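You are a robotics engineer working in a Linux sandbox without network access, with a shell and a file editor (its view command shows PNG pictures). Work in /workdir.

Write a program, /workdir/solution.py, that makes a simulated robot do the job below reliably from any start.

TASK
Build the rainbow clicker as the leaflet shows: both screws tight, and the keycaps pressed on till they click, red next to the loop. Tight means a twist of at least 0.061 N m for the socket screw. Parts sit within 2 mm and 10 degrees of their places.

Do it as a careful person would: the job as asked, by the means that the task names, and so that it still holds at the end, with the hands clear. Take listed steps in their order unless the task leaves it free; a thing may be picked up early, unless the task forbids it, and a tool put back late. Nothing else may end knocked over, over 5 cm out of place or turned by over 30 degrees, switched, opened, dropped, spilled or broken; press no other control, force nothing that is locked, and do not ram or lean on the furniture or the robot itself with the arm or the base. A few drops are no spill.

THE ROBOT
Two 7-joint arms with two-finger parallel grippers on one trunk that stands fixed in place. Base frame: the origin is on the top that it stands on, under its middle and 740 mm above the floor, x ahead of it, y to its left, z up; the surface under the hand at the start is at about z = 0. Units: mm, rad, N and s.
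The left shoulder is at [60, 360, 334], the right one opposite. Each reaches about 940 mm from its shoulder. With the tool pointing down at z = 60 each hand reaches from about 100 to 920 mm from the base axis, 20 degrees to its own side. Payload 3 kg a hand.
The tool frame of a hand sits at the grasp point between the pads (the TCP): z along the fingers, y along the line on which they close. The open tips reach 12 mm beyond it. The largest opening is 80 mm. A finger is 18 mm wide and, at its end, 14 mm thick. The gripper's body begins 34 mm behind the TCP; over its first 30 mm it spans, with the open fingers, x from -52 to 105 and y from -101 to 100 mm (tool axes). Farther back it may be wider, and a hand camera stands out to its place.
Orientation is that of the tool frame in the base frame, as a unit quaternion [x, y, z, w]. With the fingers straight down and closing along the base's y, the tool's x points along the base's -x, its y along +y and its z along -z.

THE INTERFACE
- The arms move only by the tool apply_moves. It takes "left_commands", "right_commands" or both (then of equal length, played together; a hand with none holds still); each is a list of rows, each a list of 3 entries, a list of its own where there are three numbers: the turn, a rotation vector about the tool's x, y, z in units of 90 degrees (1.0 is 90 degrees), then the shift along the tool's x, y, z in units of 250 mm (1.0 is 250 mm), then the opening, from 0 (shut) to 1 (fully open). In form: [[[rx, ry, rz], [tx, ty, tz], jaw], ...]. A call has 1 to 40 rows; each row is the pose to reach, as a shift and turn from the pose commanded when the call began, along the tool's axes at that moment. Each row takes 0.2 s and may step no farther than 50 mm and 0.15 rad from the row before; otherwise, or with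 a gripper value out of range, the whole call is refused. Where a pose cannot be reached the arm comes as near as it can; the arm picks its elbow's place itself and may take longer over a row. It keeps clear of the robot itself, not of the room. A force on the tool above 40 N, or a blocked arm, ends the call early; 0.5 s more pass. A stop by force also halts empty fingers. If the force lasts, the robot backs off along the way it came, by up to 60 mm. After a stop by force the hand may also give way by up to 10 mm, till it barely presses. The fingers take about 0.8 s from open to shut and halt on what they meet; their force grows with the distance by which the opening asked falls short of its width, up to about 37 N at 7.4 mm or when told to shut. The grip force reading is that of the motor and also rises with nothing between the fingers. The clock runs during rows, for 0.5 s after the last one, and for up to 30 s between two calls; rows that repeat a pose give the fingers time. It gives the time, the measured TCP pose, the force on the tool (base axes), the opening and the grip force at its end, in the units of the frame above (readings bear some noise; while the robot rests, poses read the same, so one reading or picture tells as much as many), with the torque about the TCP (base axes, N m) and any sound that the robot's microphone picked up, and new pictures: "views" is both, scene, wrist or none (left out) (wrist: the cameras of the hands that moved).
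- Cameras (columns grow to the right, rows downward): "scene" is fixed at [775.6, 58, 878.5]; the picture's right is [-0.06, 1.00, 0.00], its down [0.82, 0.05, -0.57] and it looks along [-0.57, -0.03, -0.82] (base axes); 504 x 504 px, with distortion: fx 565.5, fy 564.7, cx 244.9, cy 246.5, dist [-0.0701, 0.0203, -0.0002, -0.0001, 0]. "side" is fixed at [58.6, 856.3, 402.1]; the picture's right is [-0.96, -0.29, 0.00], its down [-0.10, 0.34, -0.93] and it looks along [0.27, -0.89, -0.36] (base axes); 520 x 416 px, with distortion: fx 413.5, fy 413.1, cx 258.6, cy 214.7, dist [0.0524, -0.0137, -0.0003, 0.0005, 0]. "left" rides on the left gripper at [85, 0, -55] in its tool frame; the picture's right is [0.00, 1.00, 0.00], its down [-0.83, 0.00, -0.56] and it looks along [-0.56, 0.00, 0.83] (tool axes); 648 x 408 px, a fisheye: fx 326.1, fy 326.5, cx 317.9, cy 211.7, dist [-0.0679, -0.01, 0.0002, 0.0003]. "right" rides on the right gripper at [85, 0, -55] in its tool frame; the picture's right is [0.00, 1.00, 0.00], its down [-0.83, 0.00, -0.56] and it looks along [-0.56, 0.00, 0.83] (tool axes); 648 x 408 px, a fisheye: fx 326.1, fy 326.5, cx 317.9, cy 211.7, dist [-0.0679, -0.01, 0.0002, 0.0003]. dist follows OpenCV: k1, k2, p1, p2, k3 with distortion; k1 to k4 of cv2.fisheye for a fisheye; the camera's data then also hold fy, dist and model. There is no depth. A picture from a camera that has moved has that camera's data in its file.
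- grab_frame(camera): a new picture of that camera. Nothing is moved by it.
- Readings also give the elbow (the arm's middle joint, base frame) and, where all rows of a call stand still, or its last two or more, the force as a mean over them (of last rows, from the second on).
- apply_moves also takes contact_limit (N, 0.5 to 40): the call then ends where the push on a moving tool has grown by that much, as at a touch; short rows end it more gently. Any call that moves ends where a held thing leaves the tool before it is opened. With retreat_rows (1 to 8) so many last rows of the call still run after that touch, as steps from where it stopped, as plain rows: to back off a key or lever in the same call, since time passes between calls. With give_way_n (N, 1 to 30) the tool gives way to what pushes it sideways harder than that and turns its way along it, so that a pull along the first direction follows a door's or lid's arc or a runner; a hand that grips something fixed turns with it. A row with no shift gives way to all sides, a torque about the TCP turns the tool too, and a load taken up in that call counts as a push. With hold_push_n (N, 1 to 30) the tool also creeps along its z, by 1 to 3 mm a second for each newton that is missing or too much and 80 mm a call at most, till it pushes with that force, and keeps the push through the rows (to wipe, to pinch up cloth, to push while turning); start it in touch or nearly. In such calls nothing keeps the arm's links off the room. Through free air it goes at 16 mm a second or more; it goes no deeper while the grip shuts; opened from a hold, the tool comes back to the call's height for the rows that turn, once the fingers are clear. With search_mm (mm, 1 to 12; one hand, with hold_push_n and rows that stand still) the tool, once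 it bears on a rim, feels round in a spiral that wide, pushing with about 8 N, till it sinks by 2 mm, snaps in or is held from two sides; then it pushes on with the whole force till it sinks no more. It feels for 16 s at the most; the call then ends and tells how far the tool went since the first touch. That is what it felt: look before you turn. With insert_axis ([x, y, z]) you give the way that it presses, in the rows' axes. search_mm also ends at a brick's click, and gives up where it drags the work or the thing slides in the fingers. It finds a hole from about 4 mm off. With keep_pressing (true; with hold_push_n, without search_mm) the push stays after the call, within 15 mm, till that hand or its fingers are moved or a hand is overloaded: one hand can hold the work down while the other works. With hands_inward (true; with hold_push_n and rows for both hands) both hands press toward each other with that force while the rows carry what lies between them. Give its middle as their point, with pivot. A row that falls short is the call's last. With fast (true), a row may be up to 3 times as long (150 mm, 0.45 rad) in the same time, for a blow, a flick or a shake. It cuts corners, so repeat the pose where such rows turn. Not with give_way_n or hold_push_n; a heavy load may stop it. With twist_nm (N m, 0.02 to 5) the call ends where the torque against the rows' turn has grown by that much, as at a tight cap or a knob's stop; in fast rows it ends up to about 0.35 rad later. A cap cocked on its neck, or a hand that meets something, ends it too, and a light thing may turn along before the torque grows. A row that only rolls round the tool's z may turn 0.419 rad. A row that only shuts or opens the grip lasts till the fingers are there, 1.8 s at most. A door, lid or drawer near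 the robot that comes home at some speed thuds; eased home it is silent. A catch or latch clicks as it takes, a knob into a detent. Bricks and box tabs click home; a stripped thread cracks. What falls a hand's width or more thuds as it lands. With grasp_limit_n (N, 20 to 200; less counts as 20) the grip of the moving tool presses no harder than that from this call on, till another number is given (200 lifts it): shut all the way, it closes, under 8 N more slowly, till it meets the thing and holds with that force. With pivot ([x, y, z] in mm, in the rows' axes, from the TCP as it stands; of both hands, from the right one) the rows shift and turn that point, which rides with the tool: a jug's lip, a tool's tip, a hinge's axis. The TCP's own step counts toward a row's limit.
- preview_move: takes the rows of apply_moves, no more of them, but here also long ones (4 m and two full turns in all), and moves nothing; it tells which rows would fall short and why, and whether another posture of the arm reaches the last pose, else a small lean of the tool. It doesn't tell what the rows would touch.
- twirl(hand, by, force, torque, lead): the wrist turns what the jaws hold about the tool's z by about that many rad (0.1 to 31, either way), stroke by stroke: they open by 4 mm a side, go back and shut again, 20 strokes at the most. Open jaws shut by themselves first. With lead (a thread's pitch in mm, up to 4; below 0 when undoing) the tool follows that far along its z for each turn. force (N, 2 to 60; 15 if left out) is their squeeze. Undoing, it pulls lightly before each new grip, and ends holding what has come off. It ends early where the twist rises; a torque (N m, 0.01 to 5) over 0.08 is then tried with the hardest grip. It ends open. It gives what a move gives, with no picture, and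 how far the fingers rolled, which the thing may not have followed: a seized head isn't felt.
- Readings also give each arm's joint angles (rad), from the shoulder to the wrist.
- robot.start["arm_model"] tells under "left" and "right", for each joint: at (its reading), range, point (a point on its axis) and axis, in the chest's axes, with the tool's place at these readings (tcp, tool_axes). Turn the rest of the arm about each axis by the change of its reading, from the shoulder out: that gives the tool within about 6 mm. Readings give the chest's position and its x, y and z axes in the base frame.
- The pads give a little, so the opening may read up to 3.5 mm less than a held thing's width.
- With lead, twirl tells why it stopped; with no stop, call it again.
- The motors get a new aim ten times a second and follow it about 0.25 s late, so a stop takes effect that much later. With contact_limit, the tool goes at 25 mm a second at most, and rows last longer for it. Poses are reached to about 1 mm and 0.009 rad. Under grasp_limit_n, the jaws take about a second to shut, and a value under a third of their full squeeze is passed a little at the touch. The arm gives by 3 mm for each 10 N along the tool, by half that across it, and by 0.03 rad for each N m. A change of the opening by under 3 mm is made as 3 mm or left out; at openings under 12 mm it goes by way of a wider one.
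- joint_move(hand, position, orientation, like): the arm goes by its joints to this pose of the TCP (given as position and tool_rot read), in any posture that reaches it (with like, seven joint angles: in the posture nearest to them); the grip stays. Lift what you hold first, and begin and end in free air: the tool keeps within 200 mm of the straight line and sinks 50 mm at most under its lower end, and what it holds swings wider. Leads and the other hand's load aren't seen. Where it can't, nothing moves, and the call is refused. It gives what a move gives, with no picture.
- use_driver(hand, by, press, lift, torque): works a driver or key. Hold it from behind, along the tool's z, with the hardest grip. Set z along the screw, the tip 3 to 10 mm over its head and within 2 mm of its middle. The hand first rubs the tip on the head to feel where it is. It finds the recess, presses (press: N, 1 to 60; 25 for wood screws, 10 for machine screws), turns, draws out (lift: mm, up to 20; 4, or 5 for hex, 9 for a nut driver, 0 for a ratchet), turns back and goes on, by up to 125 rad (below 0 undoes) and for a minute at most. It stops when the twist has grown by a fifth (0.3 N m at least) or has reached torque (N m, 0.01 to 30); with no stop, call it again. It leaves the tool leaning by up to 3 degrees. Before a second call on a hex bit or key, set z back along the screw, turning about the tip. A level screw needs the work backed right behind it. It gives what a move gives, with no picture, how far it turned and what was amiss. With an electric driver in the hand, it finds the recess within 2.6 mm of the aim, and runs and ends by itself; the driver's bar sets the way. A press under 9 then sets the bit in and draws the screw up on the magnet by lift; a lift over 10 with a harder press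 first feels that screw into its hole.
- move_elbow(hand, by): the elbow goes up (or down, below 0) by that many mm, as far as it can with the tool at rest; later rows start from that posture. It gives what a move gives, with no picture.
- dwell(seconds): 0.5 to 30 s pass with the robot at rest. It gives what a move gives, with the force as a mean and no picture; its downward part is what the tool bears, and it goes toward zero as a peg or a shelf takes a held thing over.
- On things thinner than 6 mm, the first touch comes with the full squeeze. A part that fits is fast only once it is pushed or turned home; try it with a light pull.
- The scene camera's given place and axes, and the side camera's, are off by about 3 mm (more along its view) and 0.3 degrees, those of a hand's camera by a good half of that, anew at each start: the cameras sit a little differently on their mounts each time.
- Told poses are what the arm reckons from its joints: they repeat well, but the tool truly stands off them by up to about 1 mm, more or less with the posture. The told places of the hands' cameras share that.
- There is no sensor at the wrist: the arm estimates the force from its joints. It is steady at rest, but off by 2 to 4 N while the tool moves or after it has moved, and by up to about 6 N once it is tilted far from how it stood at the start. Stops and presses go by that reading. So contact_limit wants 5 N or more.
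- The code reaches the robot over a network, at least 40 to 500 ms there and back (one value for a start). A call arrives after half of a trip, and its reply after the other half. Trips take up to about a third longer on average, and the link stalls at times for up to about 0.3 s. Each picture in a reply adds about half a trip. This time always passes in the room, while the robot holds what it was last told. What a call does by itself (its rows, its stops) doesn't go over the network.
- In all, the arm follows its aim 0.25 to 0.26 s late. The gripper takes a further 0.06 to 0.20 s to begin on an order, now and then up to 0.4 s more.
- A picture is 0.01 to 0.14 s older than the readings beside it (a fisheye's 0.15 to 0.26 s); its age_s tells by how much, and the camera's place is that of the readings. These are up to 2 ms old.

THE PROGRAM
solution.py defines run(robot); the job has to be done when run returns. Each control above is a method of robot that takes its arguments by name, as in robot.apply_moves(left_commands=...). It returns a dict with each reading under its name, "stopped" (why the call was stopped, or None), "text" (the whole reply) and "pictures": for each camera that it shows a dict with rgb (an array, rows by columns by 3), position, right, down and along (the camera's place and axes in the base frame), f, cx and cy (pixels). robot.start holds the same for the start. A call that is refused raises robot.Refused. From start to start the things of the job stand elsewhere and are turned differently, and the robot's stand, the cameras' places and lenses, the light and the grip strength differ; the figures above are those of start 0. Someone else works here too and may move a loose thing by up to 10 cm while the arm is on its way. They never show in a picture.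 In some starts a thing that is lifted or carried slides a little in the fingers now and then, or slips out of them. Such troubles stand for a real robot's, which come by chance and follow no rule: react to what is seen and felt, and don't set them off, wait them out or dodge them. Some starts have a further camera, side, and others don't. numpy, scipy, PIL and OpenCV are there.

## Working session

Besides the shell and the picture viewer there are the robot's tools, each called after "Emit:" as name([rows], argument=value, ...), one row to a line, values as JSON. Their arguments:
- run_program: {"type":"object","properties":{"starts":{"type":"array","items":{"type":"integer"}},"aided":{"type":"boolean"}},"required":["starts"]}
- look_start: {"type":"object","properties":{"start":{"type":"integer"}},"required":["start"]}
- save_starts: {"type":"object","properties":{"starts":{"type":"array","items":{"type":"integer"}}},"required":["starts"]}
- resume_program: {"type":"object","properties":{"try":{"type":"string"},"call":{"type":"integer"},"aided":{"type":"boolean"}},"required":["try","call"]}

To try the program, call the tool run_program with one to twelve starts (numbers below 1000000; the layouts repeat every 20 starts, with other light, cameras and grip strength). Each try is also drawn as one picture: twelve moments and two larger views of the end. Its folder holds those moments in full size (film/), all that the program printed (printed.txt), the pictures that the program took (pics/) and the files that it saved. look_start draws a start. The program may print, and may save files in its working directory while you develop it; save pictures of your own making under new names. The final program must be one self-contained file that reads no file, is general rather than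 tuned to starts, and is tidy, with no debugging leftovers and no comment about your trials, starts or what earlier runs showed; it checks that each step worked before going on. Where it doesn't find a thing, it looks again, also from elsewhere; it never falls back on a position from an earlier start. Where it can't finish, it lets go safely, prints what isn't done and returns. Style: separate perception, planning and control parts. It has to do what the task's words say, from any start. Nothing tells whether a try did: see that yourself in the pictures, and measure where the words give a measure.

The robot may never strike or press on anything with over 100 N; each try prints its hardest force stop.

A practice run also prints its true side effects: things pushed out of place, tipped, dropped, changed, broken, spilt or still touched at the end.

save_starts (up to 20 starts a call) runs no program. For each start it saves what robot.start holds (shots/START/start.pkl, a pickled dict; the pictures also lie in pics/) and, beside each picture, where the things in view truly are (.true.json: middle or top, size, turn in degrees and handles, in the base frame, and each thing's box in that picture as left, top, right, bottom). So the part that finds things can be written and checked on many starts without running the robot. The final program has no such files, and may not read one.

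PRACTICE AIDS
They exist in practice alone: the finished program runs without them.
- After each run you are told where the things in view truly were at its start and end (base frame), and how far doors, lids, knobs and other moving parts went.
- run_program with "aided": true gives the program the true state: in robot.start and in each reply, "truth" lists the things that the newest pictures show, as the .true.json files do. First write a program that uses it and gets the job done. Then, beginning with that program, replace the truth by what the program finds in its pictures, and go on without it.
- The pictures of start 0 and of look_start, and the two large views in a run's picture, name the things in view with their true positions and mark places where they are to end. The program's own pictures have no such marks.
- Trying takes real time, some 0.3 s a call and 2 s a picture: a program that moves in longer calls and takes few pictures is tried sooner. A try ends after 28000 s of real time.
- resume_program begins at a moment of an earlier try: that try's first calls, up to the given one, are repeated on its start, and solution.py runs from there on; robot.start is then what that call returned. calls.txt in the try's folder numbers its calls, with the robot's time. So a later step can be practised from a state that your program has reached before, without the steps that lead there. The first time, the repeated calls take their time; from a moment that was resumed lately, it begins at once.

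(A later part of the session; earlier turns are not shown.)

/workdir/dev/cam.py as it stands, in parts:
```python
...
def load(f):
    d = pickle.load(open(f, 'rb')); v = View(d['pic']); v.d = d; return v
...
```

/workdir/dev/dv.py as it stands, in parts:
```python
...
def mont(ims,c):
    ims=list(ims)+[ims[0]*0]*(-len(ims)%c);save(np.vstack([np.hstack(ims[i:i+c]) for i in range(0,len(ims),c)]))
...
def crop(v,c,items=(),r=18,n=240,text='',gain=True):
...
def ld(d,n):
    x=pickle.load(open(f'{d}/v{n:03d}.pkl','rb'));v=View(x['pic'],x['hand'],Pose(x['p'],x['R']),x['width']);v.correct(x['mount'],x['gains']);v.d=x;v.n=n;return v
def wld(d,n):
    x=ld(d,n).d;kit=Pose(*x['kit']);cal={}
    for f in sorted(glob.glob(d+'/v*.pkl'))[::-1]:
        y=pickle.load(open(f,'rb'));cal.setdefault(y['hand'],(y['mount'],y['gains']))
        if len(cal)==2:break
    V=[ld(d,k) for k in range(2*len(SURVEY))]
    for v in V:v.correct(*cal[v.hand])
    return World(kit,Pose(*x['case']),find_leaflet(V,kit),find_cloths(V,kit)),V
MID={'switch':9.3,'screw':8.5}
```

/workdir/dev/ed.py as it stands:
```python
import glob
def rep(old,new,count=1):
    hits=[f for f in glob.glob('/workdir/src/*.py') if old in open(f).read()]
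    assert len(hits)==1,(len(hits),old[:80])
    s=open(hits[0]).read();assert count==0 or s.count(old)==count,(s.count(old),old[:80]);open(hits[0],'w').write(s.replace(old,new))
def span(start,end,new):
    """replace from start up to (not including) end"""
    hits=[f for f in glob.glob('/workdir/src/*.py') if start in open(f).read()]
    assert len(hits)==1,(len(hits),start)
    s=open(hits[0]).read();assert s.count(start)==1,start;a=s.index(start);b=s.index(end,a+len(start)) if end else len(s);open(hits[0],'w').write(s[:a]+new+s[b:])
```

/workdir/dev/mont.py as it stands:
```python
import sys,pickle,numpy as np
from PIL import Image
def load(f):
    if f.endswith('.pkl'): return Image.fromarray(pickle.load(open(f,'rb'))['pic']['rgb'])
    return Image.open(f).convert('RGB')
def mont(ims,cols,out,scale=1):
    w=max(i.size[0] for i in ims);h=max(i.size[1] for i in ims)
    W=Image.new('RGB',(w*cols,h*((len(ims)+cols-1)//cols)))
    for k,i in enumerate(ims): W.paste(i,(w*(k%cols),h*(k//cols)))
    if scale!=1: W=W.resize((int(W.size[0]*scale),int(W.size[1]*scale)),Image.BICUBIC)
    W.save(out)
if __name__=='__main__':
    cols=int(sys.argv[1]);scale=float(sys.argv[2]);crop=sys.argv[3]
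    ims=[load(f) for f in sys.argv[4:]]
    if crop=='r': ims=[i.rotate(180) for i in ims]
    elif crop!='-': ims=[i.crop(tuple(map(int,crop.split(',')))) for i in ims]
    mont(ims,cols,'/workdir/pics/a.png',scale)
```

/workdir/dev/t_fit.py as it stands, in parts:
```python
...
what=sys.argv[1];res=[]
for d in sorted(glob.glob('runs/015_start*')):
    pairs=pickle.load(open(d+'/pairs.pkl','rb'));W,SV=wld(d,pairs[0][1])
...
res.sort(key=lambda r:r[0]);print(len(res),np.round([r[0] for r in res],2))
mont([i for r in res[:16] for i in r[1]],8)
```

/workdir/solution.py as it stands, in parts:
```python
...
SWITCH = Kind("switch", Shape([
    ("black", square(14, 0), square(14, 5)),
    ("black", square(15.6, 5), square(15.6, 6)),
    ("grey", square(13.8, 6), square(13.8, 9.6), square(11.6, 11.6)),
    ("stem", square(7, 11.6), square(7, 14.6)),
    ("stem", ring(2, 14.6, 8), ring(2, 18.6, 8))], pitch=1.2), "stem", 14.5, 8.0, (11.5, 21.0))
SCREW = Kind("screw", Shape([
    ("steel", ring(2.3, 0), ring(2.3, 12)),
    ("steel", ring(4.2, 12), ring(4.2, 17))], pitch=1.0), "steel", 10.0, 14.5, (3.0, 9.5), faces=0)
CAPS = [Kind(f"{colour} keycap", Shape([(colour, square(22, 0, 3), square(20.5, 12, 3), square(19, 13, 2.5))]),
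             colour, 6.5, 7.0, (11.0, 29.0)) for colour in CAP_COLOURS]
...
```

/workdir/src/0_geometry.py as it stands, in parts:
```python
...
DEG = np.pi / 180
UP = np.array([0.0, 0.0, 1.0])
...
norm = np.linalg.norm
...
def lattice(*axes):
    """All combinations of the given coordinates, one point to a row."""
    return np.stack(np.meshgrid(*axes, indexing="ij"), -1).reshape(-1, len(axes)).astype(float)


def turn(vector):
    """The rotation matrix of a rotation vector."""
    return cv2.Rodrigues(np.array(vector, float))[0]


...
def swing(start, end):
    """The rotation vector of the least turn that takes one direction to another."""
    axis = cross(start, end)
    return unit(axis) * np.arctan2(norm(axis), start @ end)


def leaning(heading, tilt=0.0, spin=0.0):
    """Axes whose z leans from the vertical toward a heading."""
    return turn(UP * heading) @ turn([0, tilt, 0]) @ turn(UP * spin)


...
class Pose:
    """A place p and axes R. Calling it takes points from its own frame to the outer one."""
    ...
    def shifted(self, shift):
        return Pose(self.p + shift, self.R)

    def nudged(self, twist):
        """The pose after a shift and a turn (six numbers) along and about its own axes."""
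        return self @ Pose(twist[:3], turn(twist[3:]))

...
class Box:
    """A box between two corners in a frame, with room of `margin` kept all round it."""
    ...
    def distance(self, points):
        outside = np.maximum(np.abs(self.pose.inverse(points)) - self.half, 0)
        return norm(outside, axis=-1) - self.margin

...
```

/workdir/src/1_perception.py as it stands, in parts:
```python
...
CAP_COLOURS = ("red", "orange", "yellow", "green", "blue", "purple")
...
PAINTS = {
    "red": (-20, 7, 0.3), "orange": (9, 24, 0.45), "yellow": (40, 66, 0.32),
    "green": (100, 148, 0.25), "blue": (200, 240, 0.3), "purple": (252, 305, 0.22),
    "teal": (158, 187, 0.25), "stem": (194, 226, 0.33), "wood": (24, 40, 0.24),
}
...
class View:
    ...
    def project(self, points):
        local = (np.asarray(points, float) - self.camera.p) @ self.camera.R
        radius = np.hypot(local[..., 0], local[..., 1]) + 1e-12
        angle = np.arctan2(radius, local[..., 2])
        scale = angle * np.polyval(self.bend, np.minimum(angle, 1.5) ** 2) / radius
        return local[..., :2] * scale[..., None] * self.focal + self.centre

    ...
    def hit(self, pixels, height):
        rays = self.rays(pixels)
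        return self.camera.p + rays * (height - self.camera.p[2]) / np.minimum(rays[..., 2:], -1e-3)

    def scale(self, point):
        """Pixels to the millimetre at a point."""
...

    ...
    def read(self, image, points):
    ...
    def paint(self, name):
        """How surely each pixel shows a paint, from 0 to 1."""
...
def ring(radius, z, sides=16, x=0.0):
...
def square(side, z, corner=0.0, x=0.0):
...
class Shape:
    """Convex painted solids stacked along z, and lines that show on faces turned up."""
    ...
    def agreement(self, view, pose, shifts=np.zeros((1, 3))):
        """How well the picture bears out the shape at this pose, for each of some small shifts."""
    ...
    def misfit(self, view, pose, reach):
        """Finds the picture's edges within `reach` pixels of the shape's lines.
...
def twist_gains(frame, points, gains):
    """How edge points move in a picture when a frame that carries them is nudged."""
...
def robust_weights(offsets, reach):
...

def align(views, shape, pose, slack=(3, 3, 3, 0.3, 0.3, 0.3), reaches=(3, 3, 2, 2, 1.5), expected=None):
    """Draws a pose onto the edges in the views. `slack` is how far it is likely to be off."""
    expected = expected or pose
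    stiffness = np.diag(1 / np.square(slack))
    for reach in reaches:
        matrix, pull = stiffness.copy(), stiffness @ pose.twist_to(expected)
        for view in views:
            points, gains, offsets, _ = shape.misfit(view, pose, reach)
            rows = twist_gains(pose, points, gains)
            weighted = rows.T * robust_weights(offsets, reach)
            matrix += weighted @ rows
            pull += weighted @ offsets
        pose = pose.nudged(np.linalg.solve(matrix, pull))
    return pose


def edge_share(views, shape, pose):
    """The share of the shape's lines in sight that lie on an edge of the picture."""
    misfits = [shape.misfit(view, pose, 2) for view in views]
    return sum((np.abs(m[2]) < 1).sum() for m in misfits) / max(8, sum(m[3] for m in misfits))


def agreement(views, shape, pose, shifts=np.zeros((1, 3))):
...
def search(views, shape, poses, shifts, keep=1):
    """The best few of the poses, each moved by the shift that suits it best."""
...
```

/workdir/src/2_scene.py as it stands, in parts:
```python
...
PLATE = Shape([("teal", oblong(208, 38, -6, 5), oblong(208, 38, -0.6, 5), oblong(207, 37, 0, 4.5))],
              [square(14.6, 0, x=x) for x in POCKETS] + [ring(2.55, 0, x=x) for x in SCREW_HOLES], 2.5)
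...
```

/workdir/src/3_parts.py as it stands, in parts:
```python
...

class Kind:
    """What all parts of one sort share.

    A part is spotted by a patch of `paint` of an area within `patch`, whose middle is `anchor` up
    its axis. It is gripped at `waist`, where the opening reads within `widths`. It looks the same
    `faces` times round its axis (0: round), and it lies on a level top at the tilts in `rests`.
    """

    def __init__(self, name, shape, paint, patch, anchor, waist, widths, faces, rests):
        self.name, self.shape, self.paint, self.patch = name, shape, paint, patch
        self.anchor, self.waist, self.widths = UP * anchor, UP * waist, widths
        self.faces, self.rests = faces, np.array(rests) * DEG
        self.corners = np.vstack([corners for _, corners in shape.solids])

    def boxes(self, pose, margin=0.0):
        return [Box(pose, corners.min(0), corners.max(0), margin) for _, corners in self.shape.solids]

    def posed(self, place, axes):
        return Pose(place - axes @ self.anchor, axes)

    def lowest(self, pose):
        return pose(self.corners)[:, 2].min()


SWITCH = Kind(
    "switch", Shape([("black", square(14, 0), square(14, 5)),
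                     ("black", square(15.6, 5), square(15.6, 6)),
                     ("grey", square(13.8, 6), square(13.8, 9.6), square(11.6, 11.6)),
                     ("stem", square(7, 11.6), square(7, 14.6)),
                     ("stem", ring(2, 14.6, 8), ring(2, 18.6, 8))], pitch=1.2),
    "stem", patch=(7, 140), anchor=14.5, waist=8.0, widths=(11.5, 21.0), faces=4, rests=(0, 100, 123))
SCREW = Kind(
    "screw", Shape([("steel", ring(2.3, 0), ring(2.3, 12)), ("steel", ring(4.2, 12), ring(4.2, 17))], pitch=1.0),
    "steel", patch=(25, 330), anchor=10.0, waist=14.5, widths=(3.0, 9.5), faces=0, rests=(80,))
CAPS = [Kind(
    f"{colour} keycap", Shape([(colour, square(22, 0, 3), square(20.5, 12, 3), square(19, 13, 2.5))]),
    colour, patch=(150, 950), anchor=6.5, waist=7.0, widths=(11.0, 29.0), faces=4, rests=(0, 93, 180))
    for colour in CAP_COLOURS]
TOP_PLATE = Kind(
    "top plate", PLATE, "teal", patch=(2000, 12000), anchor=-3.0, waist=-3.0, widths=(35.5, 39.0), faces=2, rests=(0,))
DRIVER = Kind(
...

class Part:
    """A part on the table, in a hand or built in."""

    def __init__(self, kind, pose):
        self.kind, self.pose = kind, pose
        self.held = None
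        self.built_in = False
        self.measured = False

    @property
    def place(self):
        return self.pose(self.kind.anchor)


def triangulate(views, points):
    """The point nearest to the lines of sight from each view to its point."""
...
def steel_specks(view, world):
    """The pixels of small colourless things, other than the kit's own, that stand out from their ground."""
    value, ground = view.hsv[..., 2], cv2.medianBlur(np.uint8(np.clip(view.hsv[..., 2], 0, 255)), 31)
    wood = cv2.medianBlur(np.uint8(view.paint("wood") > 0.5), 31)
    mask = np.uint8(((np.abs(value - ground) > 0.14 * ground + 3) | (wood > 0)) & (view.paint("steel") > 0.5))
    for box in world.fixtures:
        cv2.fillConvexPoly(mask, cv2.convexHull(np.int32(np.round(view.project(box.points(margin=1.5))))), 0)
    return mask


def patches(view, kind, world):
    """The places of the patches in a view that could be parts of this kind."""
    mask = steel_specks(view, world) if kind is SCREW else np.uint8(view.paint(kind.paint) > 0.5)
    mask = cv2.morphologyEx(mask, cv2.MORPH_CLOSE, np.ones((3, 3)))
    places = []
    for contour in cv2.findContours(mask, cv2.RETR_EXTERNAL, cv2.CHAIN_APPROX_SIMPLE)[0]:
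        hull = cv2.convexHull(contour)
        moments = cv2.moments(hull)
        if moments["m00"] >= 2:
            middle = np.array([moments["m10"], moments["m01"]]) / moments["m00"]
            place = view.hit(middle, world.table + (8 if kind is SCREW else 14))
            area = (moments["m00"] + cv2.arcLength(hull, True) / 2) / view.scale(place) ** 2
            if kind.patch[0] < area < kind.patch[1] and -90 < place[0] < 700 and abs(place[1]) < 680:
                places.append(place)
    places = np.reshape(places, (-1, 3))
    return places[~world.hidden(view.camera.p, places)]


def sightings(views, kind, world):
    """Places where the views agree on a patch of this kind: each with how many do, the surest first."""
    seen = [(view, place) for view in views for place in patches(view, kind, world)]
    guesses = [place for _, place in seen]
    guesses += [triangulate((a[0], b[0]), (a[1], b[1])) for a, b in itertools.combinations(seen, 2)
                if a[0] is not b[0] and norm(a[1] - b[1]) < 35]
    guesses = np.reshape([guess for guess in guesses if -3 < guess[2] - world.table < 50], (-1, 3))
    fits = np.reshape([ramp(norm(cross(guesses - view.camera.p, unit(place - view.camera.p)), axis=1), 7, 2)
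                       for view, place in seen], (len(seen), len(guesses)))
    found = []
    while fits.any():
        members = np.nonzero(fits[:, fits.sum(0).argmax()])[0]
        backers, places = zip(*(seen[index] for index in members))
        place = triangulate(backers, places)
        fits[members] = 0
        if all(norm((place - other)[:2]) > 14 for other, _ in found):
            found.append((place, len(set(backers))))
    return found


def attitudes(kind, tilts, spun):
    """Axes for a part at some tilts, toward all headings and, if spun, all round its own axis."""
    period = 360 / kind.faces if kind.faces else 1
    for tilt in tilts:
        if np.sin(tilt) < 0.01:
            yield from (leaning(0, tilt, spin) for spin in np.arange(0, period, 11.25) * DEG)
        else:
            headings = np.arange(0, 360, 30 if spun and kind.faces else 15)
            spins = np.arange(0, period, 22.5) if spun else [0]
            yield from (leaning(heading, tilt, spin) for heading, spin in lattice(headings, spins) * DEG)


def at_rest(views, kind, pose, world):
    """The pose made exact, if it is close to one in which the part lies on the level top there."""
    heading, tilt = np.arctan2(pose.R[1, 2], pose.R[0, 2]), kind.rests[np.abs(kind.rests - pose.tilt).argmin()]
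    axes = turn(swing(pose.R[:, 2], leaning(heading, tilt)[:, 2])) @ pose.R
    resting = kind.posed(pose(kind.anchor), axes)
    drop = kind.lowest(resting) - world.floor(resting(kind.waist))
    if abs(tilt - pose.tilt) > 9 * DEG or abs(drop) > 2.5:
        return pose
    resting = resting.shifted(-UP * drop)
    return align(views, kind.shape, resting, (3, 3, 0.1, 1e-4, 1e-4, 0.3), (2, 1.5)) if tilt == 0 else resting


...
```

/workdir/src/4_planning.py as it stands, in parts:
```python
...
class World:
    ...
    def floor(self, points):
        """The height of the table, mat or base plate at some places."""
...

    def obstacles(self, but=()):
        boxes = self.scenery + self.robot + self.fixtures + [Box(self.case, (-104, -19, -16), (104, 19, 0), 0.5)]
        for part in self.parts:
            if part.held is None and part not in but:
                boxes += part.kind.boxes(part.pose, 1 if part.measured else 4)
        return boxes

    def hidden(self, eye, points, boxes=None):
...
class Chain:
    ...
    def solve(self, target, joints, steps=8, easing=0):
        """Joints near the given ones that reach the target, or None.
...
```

View /workdir/pics/a.png

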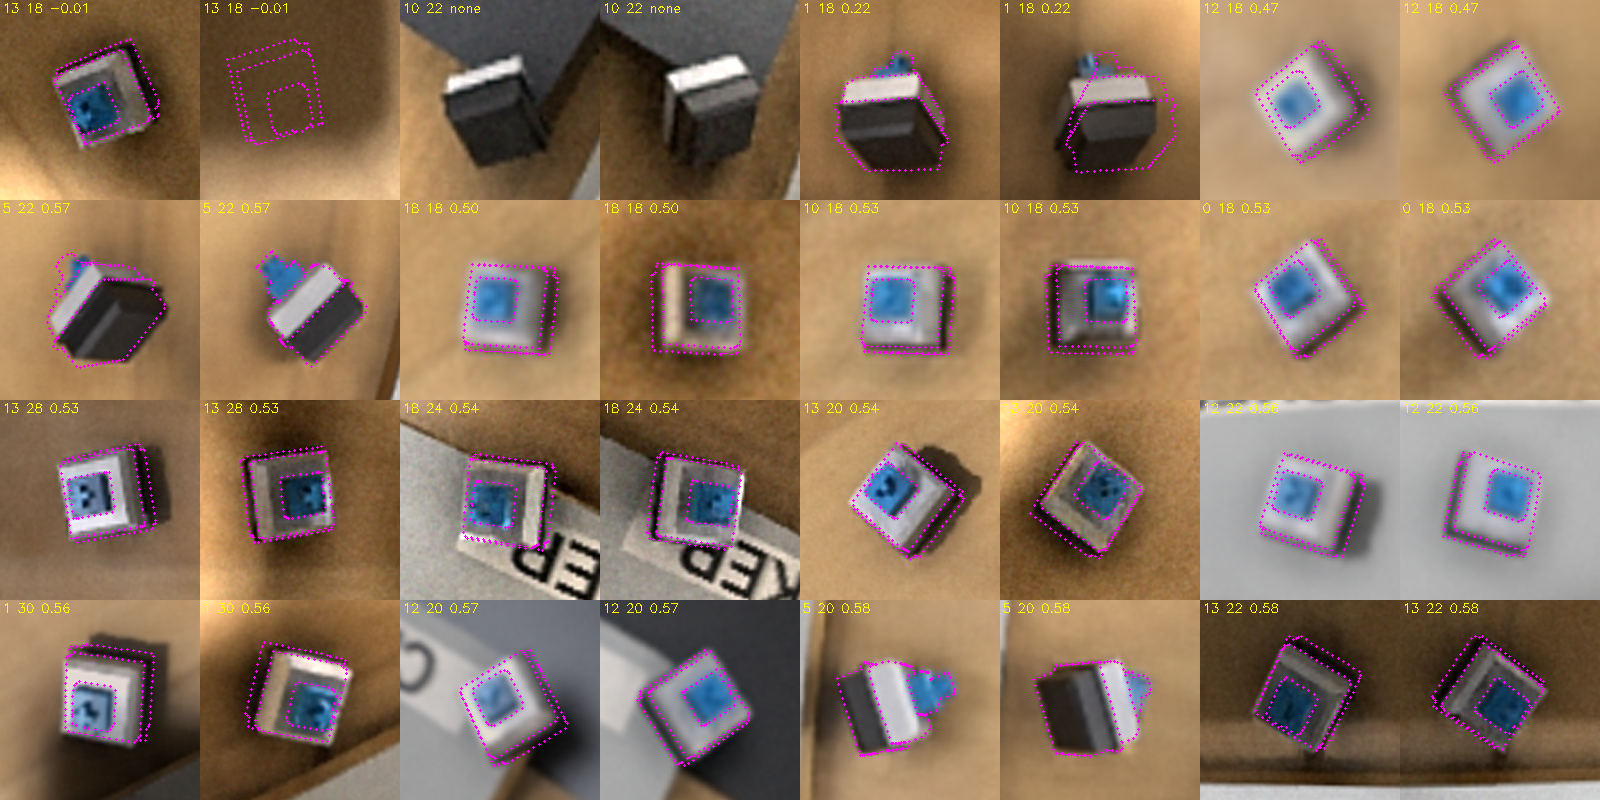

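```bash
cd /workdir; cat > /tmp/t.py <<'E'
exec(open('dev/dv.py').read())
ims=[];data=[]
for d in sorted(glob.glob('runs/01[45]_start*')):
    pairs=pickle.load(open(d+'/pairs.pkl','rb'))
    for t,a,b in pairs:
        if 'switch' in t['name'] and t['tilt']>60:
            c=np.array(t['centre'])
            for v in (ld(d,a),ld(d,b)): ims.append(crop(v,c,r=15,n=300,text=f"{d[14:]} {v.n} {t['tilt']}"))
ims=[(255*(i/255.)**.7) for i in ims]
mont(ims[:12],6)
E
python /tmp/t.py
```

```text
(no output)
```

View /workdir/pics/a.png

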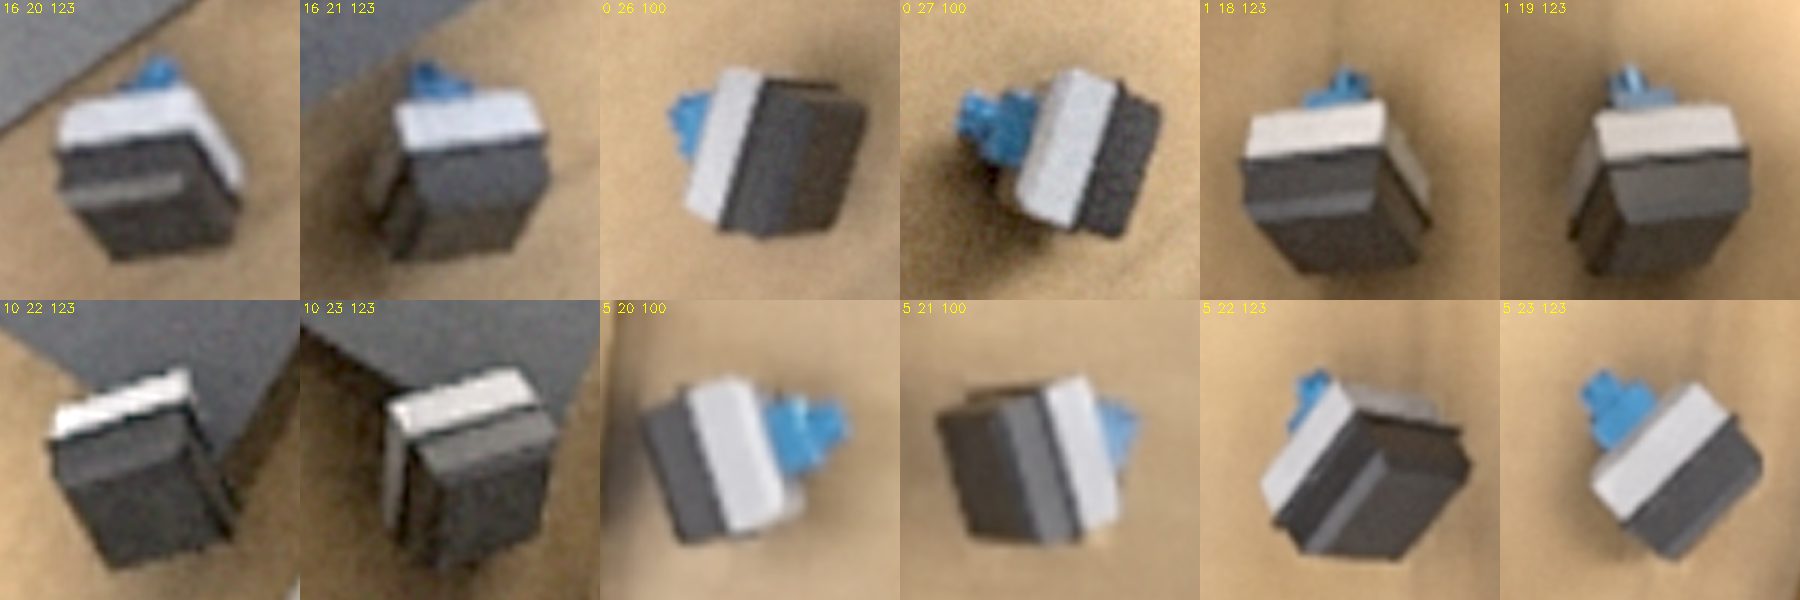

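```bash
cd /workdir; cat > dev/t_shape.py <<'E'
exec(open('dev/dv.py').read())
what=sys.argv[1];D=[]
for d in sorted(glob.glob('runs/01[45]_start*')):
    pairs=pickle.load(open(d+'/pairs.pkl','rb'));W,SV=wld(d,pairs[0][1]);k=0
    for t,a,b in pairs:
        if what not in t['name']: continue
        k+=1
        if k>2 and t['tilt']<60: continue
        V=[ld(d,a),ld(d,b)];c=np.array(t['centre'])
        kind=SWITCH if what=='switch' else SCREW if what=='screw' else max(CAPS,key=lambda k:sum(v.read(v.paint(k.paint),c+lattice([-5,0,5],[-5,0,5],[0])).sum() for v in V))
        mid=UP*MID.get(kind.name,6.5)
        ps=search(V,kind.shape,[Pose(c-R@mid,R) for R in attitudes(kind,[t['tilt']*DEG],0<t['tilt']<60)],lattice(*[[-1,0,1]]*3),2)
        p=max([align(V,kind.shape,p) for p in ps],key=lambda p:agreement(V,kind.shape,p)[0])
        if agreement(V,kind.shape,p)[0]>.5: D.append([V,kind,p,t,W.floor(c)])
        for v in V: vars(v).pop('edges',None);vars(v).pop('backdrop',None)
if what=='switch':
    x=np.array([12,1.3,14,15.6,5,6,13.8,10,11.6,11.6,7,14.6,2.]);mk=lambda x,k:Shape([("black",square(x[0],0),square(x[2],x[1]),square(x[2],x[4])),("black",square(x[3],x[4]),square(x[3],x[5])),("grey",square(x[6],x[5]),square(x[6],x[7]),square(x[8],x[9])),("stem",square(x[10],x[9]),square(x[10],x[11])),("stem",ring(x[12],x[11],8),ring(x[12],18.6,8))],pitch=1.2)
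elif what=='screw':
    x=np.array([2.3,12,4.2,17]);mk=lambda x,k:Shape([("steel",ring(x[0],0),ring(x[0],x[1])),("steel",ring(x[2],x[1]),ring(x[2],x[3]))],pitch=1.)
else:
    x=np.array([22,3,20.5,12,19,13,1,21]);mk=lambda x,k:Shape([(k.paint,square(x[7],0,x[1]),square(x[0],x[6],x[1]),square(x[2],x[3],x[1]),square(x[4],x[5],x[1]-.5))])
x=x.astype(float)
def cost(x):
    s=n=0
    for V,k,p,t,f in D:
        sh=mk(x,k)
        for v in V: m=sh.misfit(v,p,2);s+=np.exp(-m[2]**2/1.).sum();n+=len(m[2])
    return -s/n
for it in range(7):
    for e in D: e[2]=align(e[0],mk(x,e[1]),e[2],reaches=(2,1.5))
    for i in range(len(x)):
        h=np.eye(len(x))[i]*.2;a,b,c=cost(x-h),cost(x),cost(x+h)
        x=x+h*(np.clip(.5*(a-c)/(a-2*b+c),-1,1) if a+c>2*b else np.sign(a-c))
    if it%3==0: print(x,round(cost(x),3))
print([(e[3]['tilt'],round(e[2].tilt/DEG),round(float(np.vstack([c for _,c in mk(x,e[1]).solids])@e[2].R[2]+e[2].p[2]-e[4] if 0 else (np.vstack([c for _,c in mk(x,e[1]).solids])@e[2].R[2]).min()+e[2].p[2]-e[4]),1)) for e in D])
E
(python dev/t_shape.py switch > /tmp/a.txt &  python dev/t_shape.py cap; python dev/t_shape.py screw; wait; cat /tmp/a.txt)
```

```text
[21.94  2.8  20.57 11.85 18.84 12.98  1.   20.95] -0.798
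[21.8   2.74 20.86 11.5  18.98 12.87  0.96 20.8 ] -0.828
[21.73  2.85 21.1  11.29 18.99 12.8   0.84 20.89] -0.85
[(0, 3, 0.6), (0, 5, -0.1), (0, 3, 0.5), (0, 2, 0.6), (0, 22, -0.7), (0, 3, 0.9), (0, 1, 1.0), (0, 2, 1.2), (0, 1, 0.6), (0, 3, 0.6), (0, 2, 1.0), (0, 3, 0.7), (0, 1, 0.7), (34, 37, -6.4), (22, 23, 1.5), (0, 3, 0.7), (0, 1, 0.7), (0, 3, 0.7)]
[ 2.3  12.2   4.07 16.85] -0.706
[ 2.32 11.94  4.03 16.75] -0.723
[ 2.33 11.88  4.04 16.7 ] -0.732
[(80, 73, -0.6), (80, 87, 0.3), (80, 79, -0.9), (80, 82, 0.1), (80, 76, -0.6), (80, 79, -0.7), (80, 84, -0.8), (116, 119, -0.5), (80, 78, -0.3), (80, 76, -1.1), (80, 83, -0.3), (80, 79, -0.3), (38, 35, -0.2), (80, 72, -0.7), (80, 74, -1.2), (80, 71, -2.7)]
[11.91  1.1  14.13 15.8   5.    5.84 13.99 10.2  11.8  11.67  6.8  14.8   1.8 ] -0.793
[11.41  1.23 14.15 15.97  5.22  5.78 13.95 10.53 11.68 11.51  6.49 15.3   1.98] -0.815
[11.53  1.26 14.12 16.11  5.35  5.77 13.93 10.54 12.1  11.59  6.42 15.57  1.99] -0.821
[(0, 1, 0.2), (123, 123, 0.4), (0, 2, 0.0), (0, 2, 0.2), (100, 100, 0.3), (0, 1, 0.1), (0, 3, -0.5), (0, 1, -0.1), (0, 1, -0.3), (0, 1, 0.2), (0, 0, 0.6), (0, 2, 0.2), (0, 1, 0.9), (0, 0, 0.4), (100, 101, -0.2), (123, 123, 0.0)]
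```

```bash
cd /workdir; python - <<'E'
exec(open('dev/ed.py').read())
span('class Kind:','class Part:','''class Kind:
    """What all parts of one sort share.

    A part is spotted by its `cues`: paints, each with the least and most area of its patch. `middle`
    and `waist`, where it is gripped, are heights on its axis; a grip on it reads within `widths`. It
    looks the same `faces` times round its axis (0: round) and lies on a level top at the tilts `rests`.
    """

    def __init__(self, name, shape, cues, middle, waist, widths, faces, rests):
        self.name, self.shape, self.cues = name, shape, cues
        self.middle, self.waist, self.widths = UP * middle, UP * waist, widths
        self.faces, self.rests = faces, np.array(rests) * DEG
        self.corners = np.vstack([corners for _, corners in shape.solids])

    def boxes(self, pose, margin=0.0):
        return [Box(pose, corners.min(0), corners.max(0), margin) for _, corners in self.shape.solids]

    def posed(self, place, axes):
        return Pose(place - axes @ self.middle, axes)

    def standing(self, pose, floor):
        """The pose moved up or down till the part touches a floor."""
        return pose.shifted(UP * (floor - pose(self.corners)[:, 2].min()))


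SWITCH = Kind(
    "switch", Shape([("black", square(11.6, 0), square(14, 1.2), square(14, 5)),
                     ("black", square(15.8, 5), square(15.8, 5.8)),
                     ("grey", square(13.9, 5.8), square(13.9, 10.5), square(12, 11.6)),
                     ("stem", square(6.5, 11.6), square(6.5, 15.4)),
                     ("stem", ring(2, 15.4, 8), ring(2, 18.6, 8))], pitch=1.2),
    {"stem": (7, 140), "black": (90, 350)}, middle=9.3, waist=8.0, widths=(11.5, 21.0), faces=4, rests=(0, 100, 123))
SCREW = Kind(
    "screw", Shape([("steel", ring(2.3, 0), ring(2.3, 12)), ("steel", ring(4.05, 12), ring(4.05, 16.8))], pitch=1.0),
    {"steel": (20, 330)}, middle=10.0, waist=14.4, widths=(3.0, 9.5), faces=0, rests=(80,))
CAPS = [Kind(
    f"{colour} keycap",
    Shape([(colour, square(21, 0, 2.8), square(21.8, 1, 2.8), square(21.1, 11.5, 2.8), square(19, 13, 2.3))]),
    {colour: (130, 950)}, middle=6.5, waist=7.0, widths=(11.0, 29.0), faces=4, rests=(0, 92))
    for colour in CAP_COLOURS]
TOP_PLATE = Kind(
    "top plate", PLATE, {"teal": (2000, 12000)}, middle=-3.0, waist=-3.0, widths=(35.5, 39.0), faces=2, rests=(0,))
DRIVER = Kind(
    "screwdriver", Shape([("steel", ring(2.3, 0), ring(2.3, 45)),
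                          ("green", ring(13.5, 45, 6), ring(13.5, 105, 6))], pitch=2.5),
    {"green": (300, 2400)}, middle=75.0, waist=85.0, widths=(21.0, 28.0), faces=6, rests=(90,))


''')
rep('self.pose(self.kind.anchor)','self.pose(self.kind.middle)')
span('def patches(','def sightings','''def patches(view, paint, areas, world):
    """The places of a view's patches of a paint whose area lies within the given ones."""
    mask = steel_specks(view, world) if paint == "steel" else np.uint8(view.paint(paint) > 0.5)
    for box in world.fixtures if paint not in PAINTS else ():
        cv2.fillConvexPoly(mask, cv2.convexHull(np.int32(np.round(view.project(box.points(3, 1.5))))), 0)
    mask = cv2.morphologyEx(mask, cv2.MORPH_CLOSE, np.ones((3, 3)))
    places = []
    for contour in cv2.findContours(mask, cv2.RETR_EXTERNAL, cv2.CHAIN_APPROX_SIMPLE)[0]:
        hull = cv2.convexHull(contour)
        moments = cv2.moments(hull)
        if moments["m00"] >= 2:
            place = view.hit(np.array([moments["m10"], moments["m01"]]) / moments["m00"], world.table + 12)
            area = (moments["m00"] + cv2.arcLength(hull, True) / 2) / view.scale(place) ** 2
            if areas[0] < area < areas[1] and -90 < place[0] < 700 and abs(place[1]) < 680:
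                places.append(place)
    places = np.reshape(places, (-1, 3))
    return places[~world.hidden(view.camera.p, places)]


''')
rep('''    """The pixels of small colourless things, other than the kit's own, that stand out from their ground."""''','''    """The pixels of small colourless things that stand out from their ground."""''')
span('    mask = np.uint8(((np.abs(value - ground)','def patches','''    return np.uint8(((np.abs(value - ground) > 0.14 * ground + 3) | (wood > 0)) & (view.paint("steel") > 0.5))


''')
rep('''def sightings(views, kind, world):
    """Places where the views agree on a patch of this kind: each with how many do, the surest first."""
    seen = [(view, place) for view in views for place in patches(view, kind, world)]''','''def agreed_patches(views, paint, areas, world):
    """Places where views agree on a patch, each with how many do."""
    seen = [(view, place) for view in views for place in patches(view, paint, areas, world)]''')
span('        place = triangulate(backers, places)','def attitudes','''        found.append((triangulate(backers, places), len(set(backers))))
        fits[members] = 0
    return found


def sightings(views, kind, world):
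    """Where parts of a kind may lie, the surest place first, each with how many views back it."""
    found = []
    for place, count in sorted(((place, count * (0.45 if paint == "black" else 1))
                                for paint, areas in kind.cues.items()
                                for place, count in agreed_patches(views, paint, areas, world)), key=lambda s: -s[1]):
        if all(norm((place - other)[:2]) > 15 for other, _ in found):
            found.append((place, count))
    return found


''')
span('def at_rest(',None,'''def at_rest(views, kind, pose, world, leeway):
    """The exact pose in which the part lies on the level top there, or None if it is far from one."""
    heading, tilt = np.arctan2(pose.R[1, 2], pose.R[0, 2]), kind.rests[np.abs(kind.rests - pose.tilt).argmin()]
    axes = turn(swing(pose.R[:, 2], UP)) @ pose.R if tilt == 0 else leaning(heading, tilt)
    resting = kind.standing(kind.posed(pose(kind.middle), axes), world.floor(pose(kind.middle)))
    if abs(tilt - pose.tilt) > 11 * DEG * leeway or norm(resting(kind.middle) - pose(kind.middle)) > 2.5 * leeway:
        return None
    return align(views, kind.shape, resting, LEVEL, (2, 1.5))


def fit_part(views, kind, place, world):
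    """The pose of a part near a place, and how well the views bear it out."""
    groups = [attitudes(kind, [tilt], False) for tilt in kind.rests]
    propped = world.uneven(place)
    if propped:
        groups += [attitudes(kind, np.array(tilts) * DEG, True) for tilts in ((18, 36), (56, 114))]
    wide, narrow = lattice(*[np.arange(-7.5, 8, 1.5)] * 2, np.arange(-7.5, 8, 2.5)), lattice(*[[-1, -0.5, 0, 0.5, 1]] * 3)
    fits = []
    for group in groups:
        poses = search(views, kind.shape, [kind.posed(place, axes) for axes in group], wide, keep=8)
        for pose in search(views, kind.shape, poses, narrow, keep=2):
            pose = align(views, kind.shape, pose)
            fits.append((pose, agreement(views, kind.shape, pose)[0] - (0.06 if propped else 0.15)))
            pose = at_rest(views, kind, pose, world, 1 if propped else 2.5)
            if pose:
                fits.append((pose, agreement(views, kind.shape, pose)[0]))
    return max(fits, key=lambda fit: fit[1])


''')
span('def align(','def edge_share','''# How far a pose may be drawn along and about the base's axes.
FREE = (3, 3, 3, 0.3, 0.3, 0.3)
LEVEL = (3, 3, 0.01, 1e-4, 1e-4, 0.3)


def align(views, shape, pose, slack=FREE, reaches=(3, 3, 2, 2, 1.5), axes=np.eye(3)):
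    """Draws a pose onto the edges in the views. `slack` is how far it may be off along and about `axes`."""
    stiffness, moved = np.diag(1 / np.square(slack)), np.zeros(6)
    for reach in reaches:
        frame = Pose(pose.p, axes)
        matrix, pull = stiffness.copy(), -stiffness @ moved
        for view in views:
            points, gains, offsets, _ = shape.misfit(view, pose, reach)
            rows = twist_gains(frame, points, gains)
            weighted = rows.T * robust_weights(offsets, reach)
            matrix += weighted @ rows
            pull += weighted @ offsets
        twist = np.linalg.solve(matrix, pull)
        pose, moved = frame.nudged(twist) @ frame.inverse @ pose, moved + twist
    return pose


''')
rep('''    def obstacles(self''','''    def uneven(self, place):
        """Whether there is a step or a fixture near a place that a part could lean on."""
        heights = self.floor(place + ring(16, 0))
        return np.ptp(heights) > 1.5 or any(box.distance(place) < 16 for box in self.fixtures + self.scenery)

    def obstacles(self''')
s=open('dev/t_fit.py').read().replace("v.paint(k.paint)","v.paint([*k.cues][0])").replace("015_start","01[45]_start").replace("res[:16]","res[:12]");open('dev/t_fit.py','w').write(s)
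E
python dev/t_fit.py switch; cp pics/a.png /tmp/1.png; python dev/t_fit.py cap;  cp pics/a.png /tmp/2.png; python dev/t_fit.py screw; cp pics/a.png /tmp/3.png; python dev/mont.py 1 1 - /tmp/2.png /tmp/3.png
```

```text
53 [-0.05 -0.04  0.44  0.45  0.45  0.51  0.52  0.54  0.57  0.57  0.57  0.58  0.59  0.61  0.61  0.61  0.62  0.62  0.62  0.62  0.63  0.63  0.63  0.64  0.65  0.66  0.66  0.66
  0.66  0.66  0.66  0.66  0.68  0.69  0.69  0.69  0.69  0.7   0.71  0.72  0.72  0.72  0.73  0.73  0.74  0.74  0.74  0.75  0.78  0.78  0.8   0.8   0.8 ]
1 32 green keycap s0.76 e[ 0.63 -0.14  5.14] tilt 92/0 yaw -1 n1 0.2s
10 44 blue keycap s0.88 e[-1.   -0.72  0.95] tilt 34/30 yaw 5 n1 0.8s
19 34 green keycap s0.83 e[-0.37  0.   -0.01] tilt 24/22 yaw 4 n1 0.8s
19 42 blue keycap s0.77 e[-0.02  0.73 -0.41] tilt 135/43 yaw -1 n1 0.8s
19 44 orange keycap s0.87 e[-0.75 -0.07  4.2 ] tilt 92/0 yaw 1 n3 0.3s
51 [-0.24 -0.23 -0.17 -0.13 -0.12  0.62  0.69  0.69  0.72  0.79  0.79  0.79  0.79  0.82  0.82  0.83  0.83  0.83  0.84  0.84  0.84  0.85  0.85  0.85  0.85  0.85  0.85  0.85
  0.86  0.86  0.86  0.86  0.86  0.86  0.87  0.87  0.88  0.88  0.88  0.89  0.89  0.9   0.9   0.9   0.91  0.92  0.92  0.93  0.94  0.95  0.97]
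1 24 screw s0.61 e[-0.1  -2.08 -3.4 ] tilt 79/80 yaw 0 n17 0.5s
19 20 screw s0.53 e[-8.38  5.63 -3.74] tilt 27/38 yaw 0 n8 0.5s
5 30 screw s0.57 e[ 3.36 -2.15 -2.99] tilt 43/80 yaw 0 n16 0.5s
18 [-0.47 -0.43 -0.39  0.19  0.45  0.48  0.52  0.54  0.58  0.61  0.63  0.65  0.65  0.7   0.74  0.76  0.76  0.77]
```

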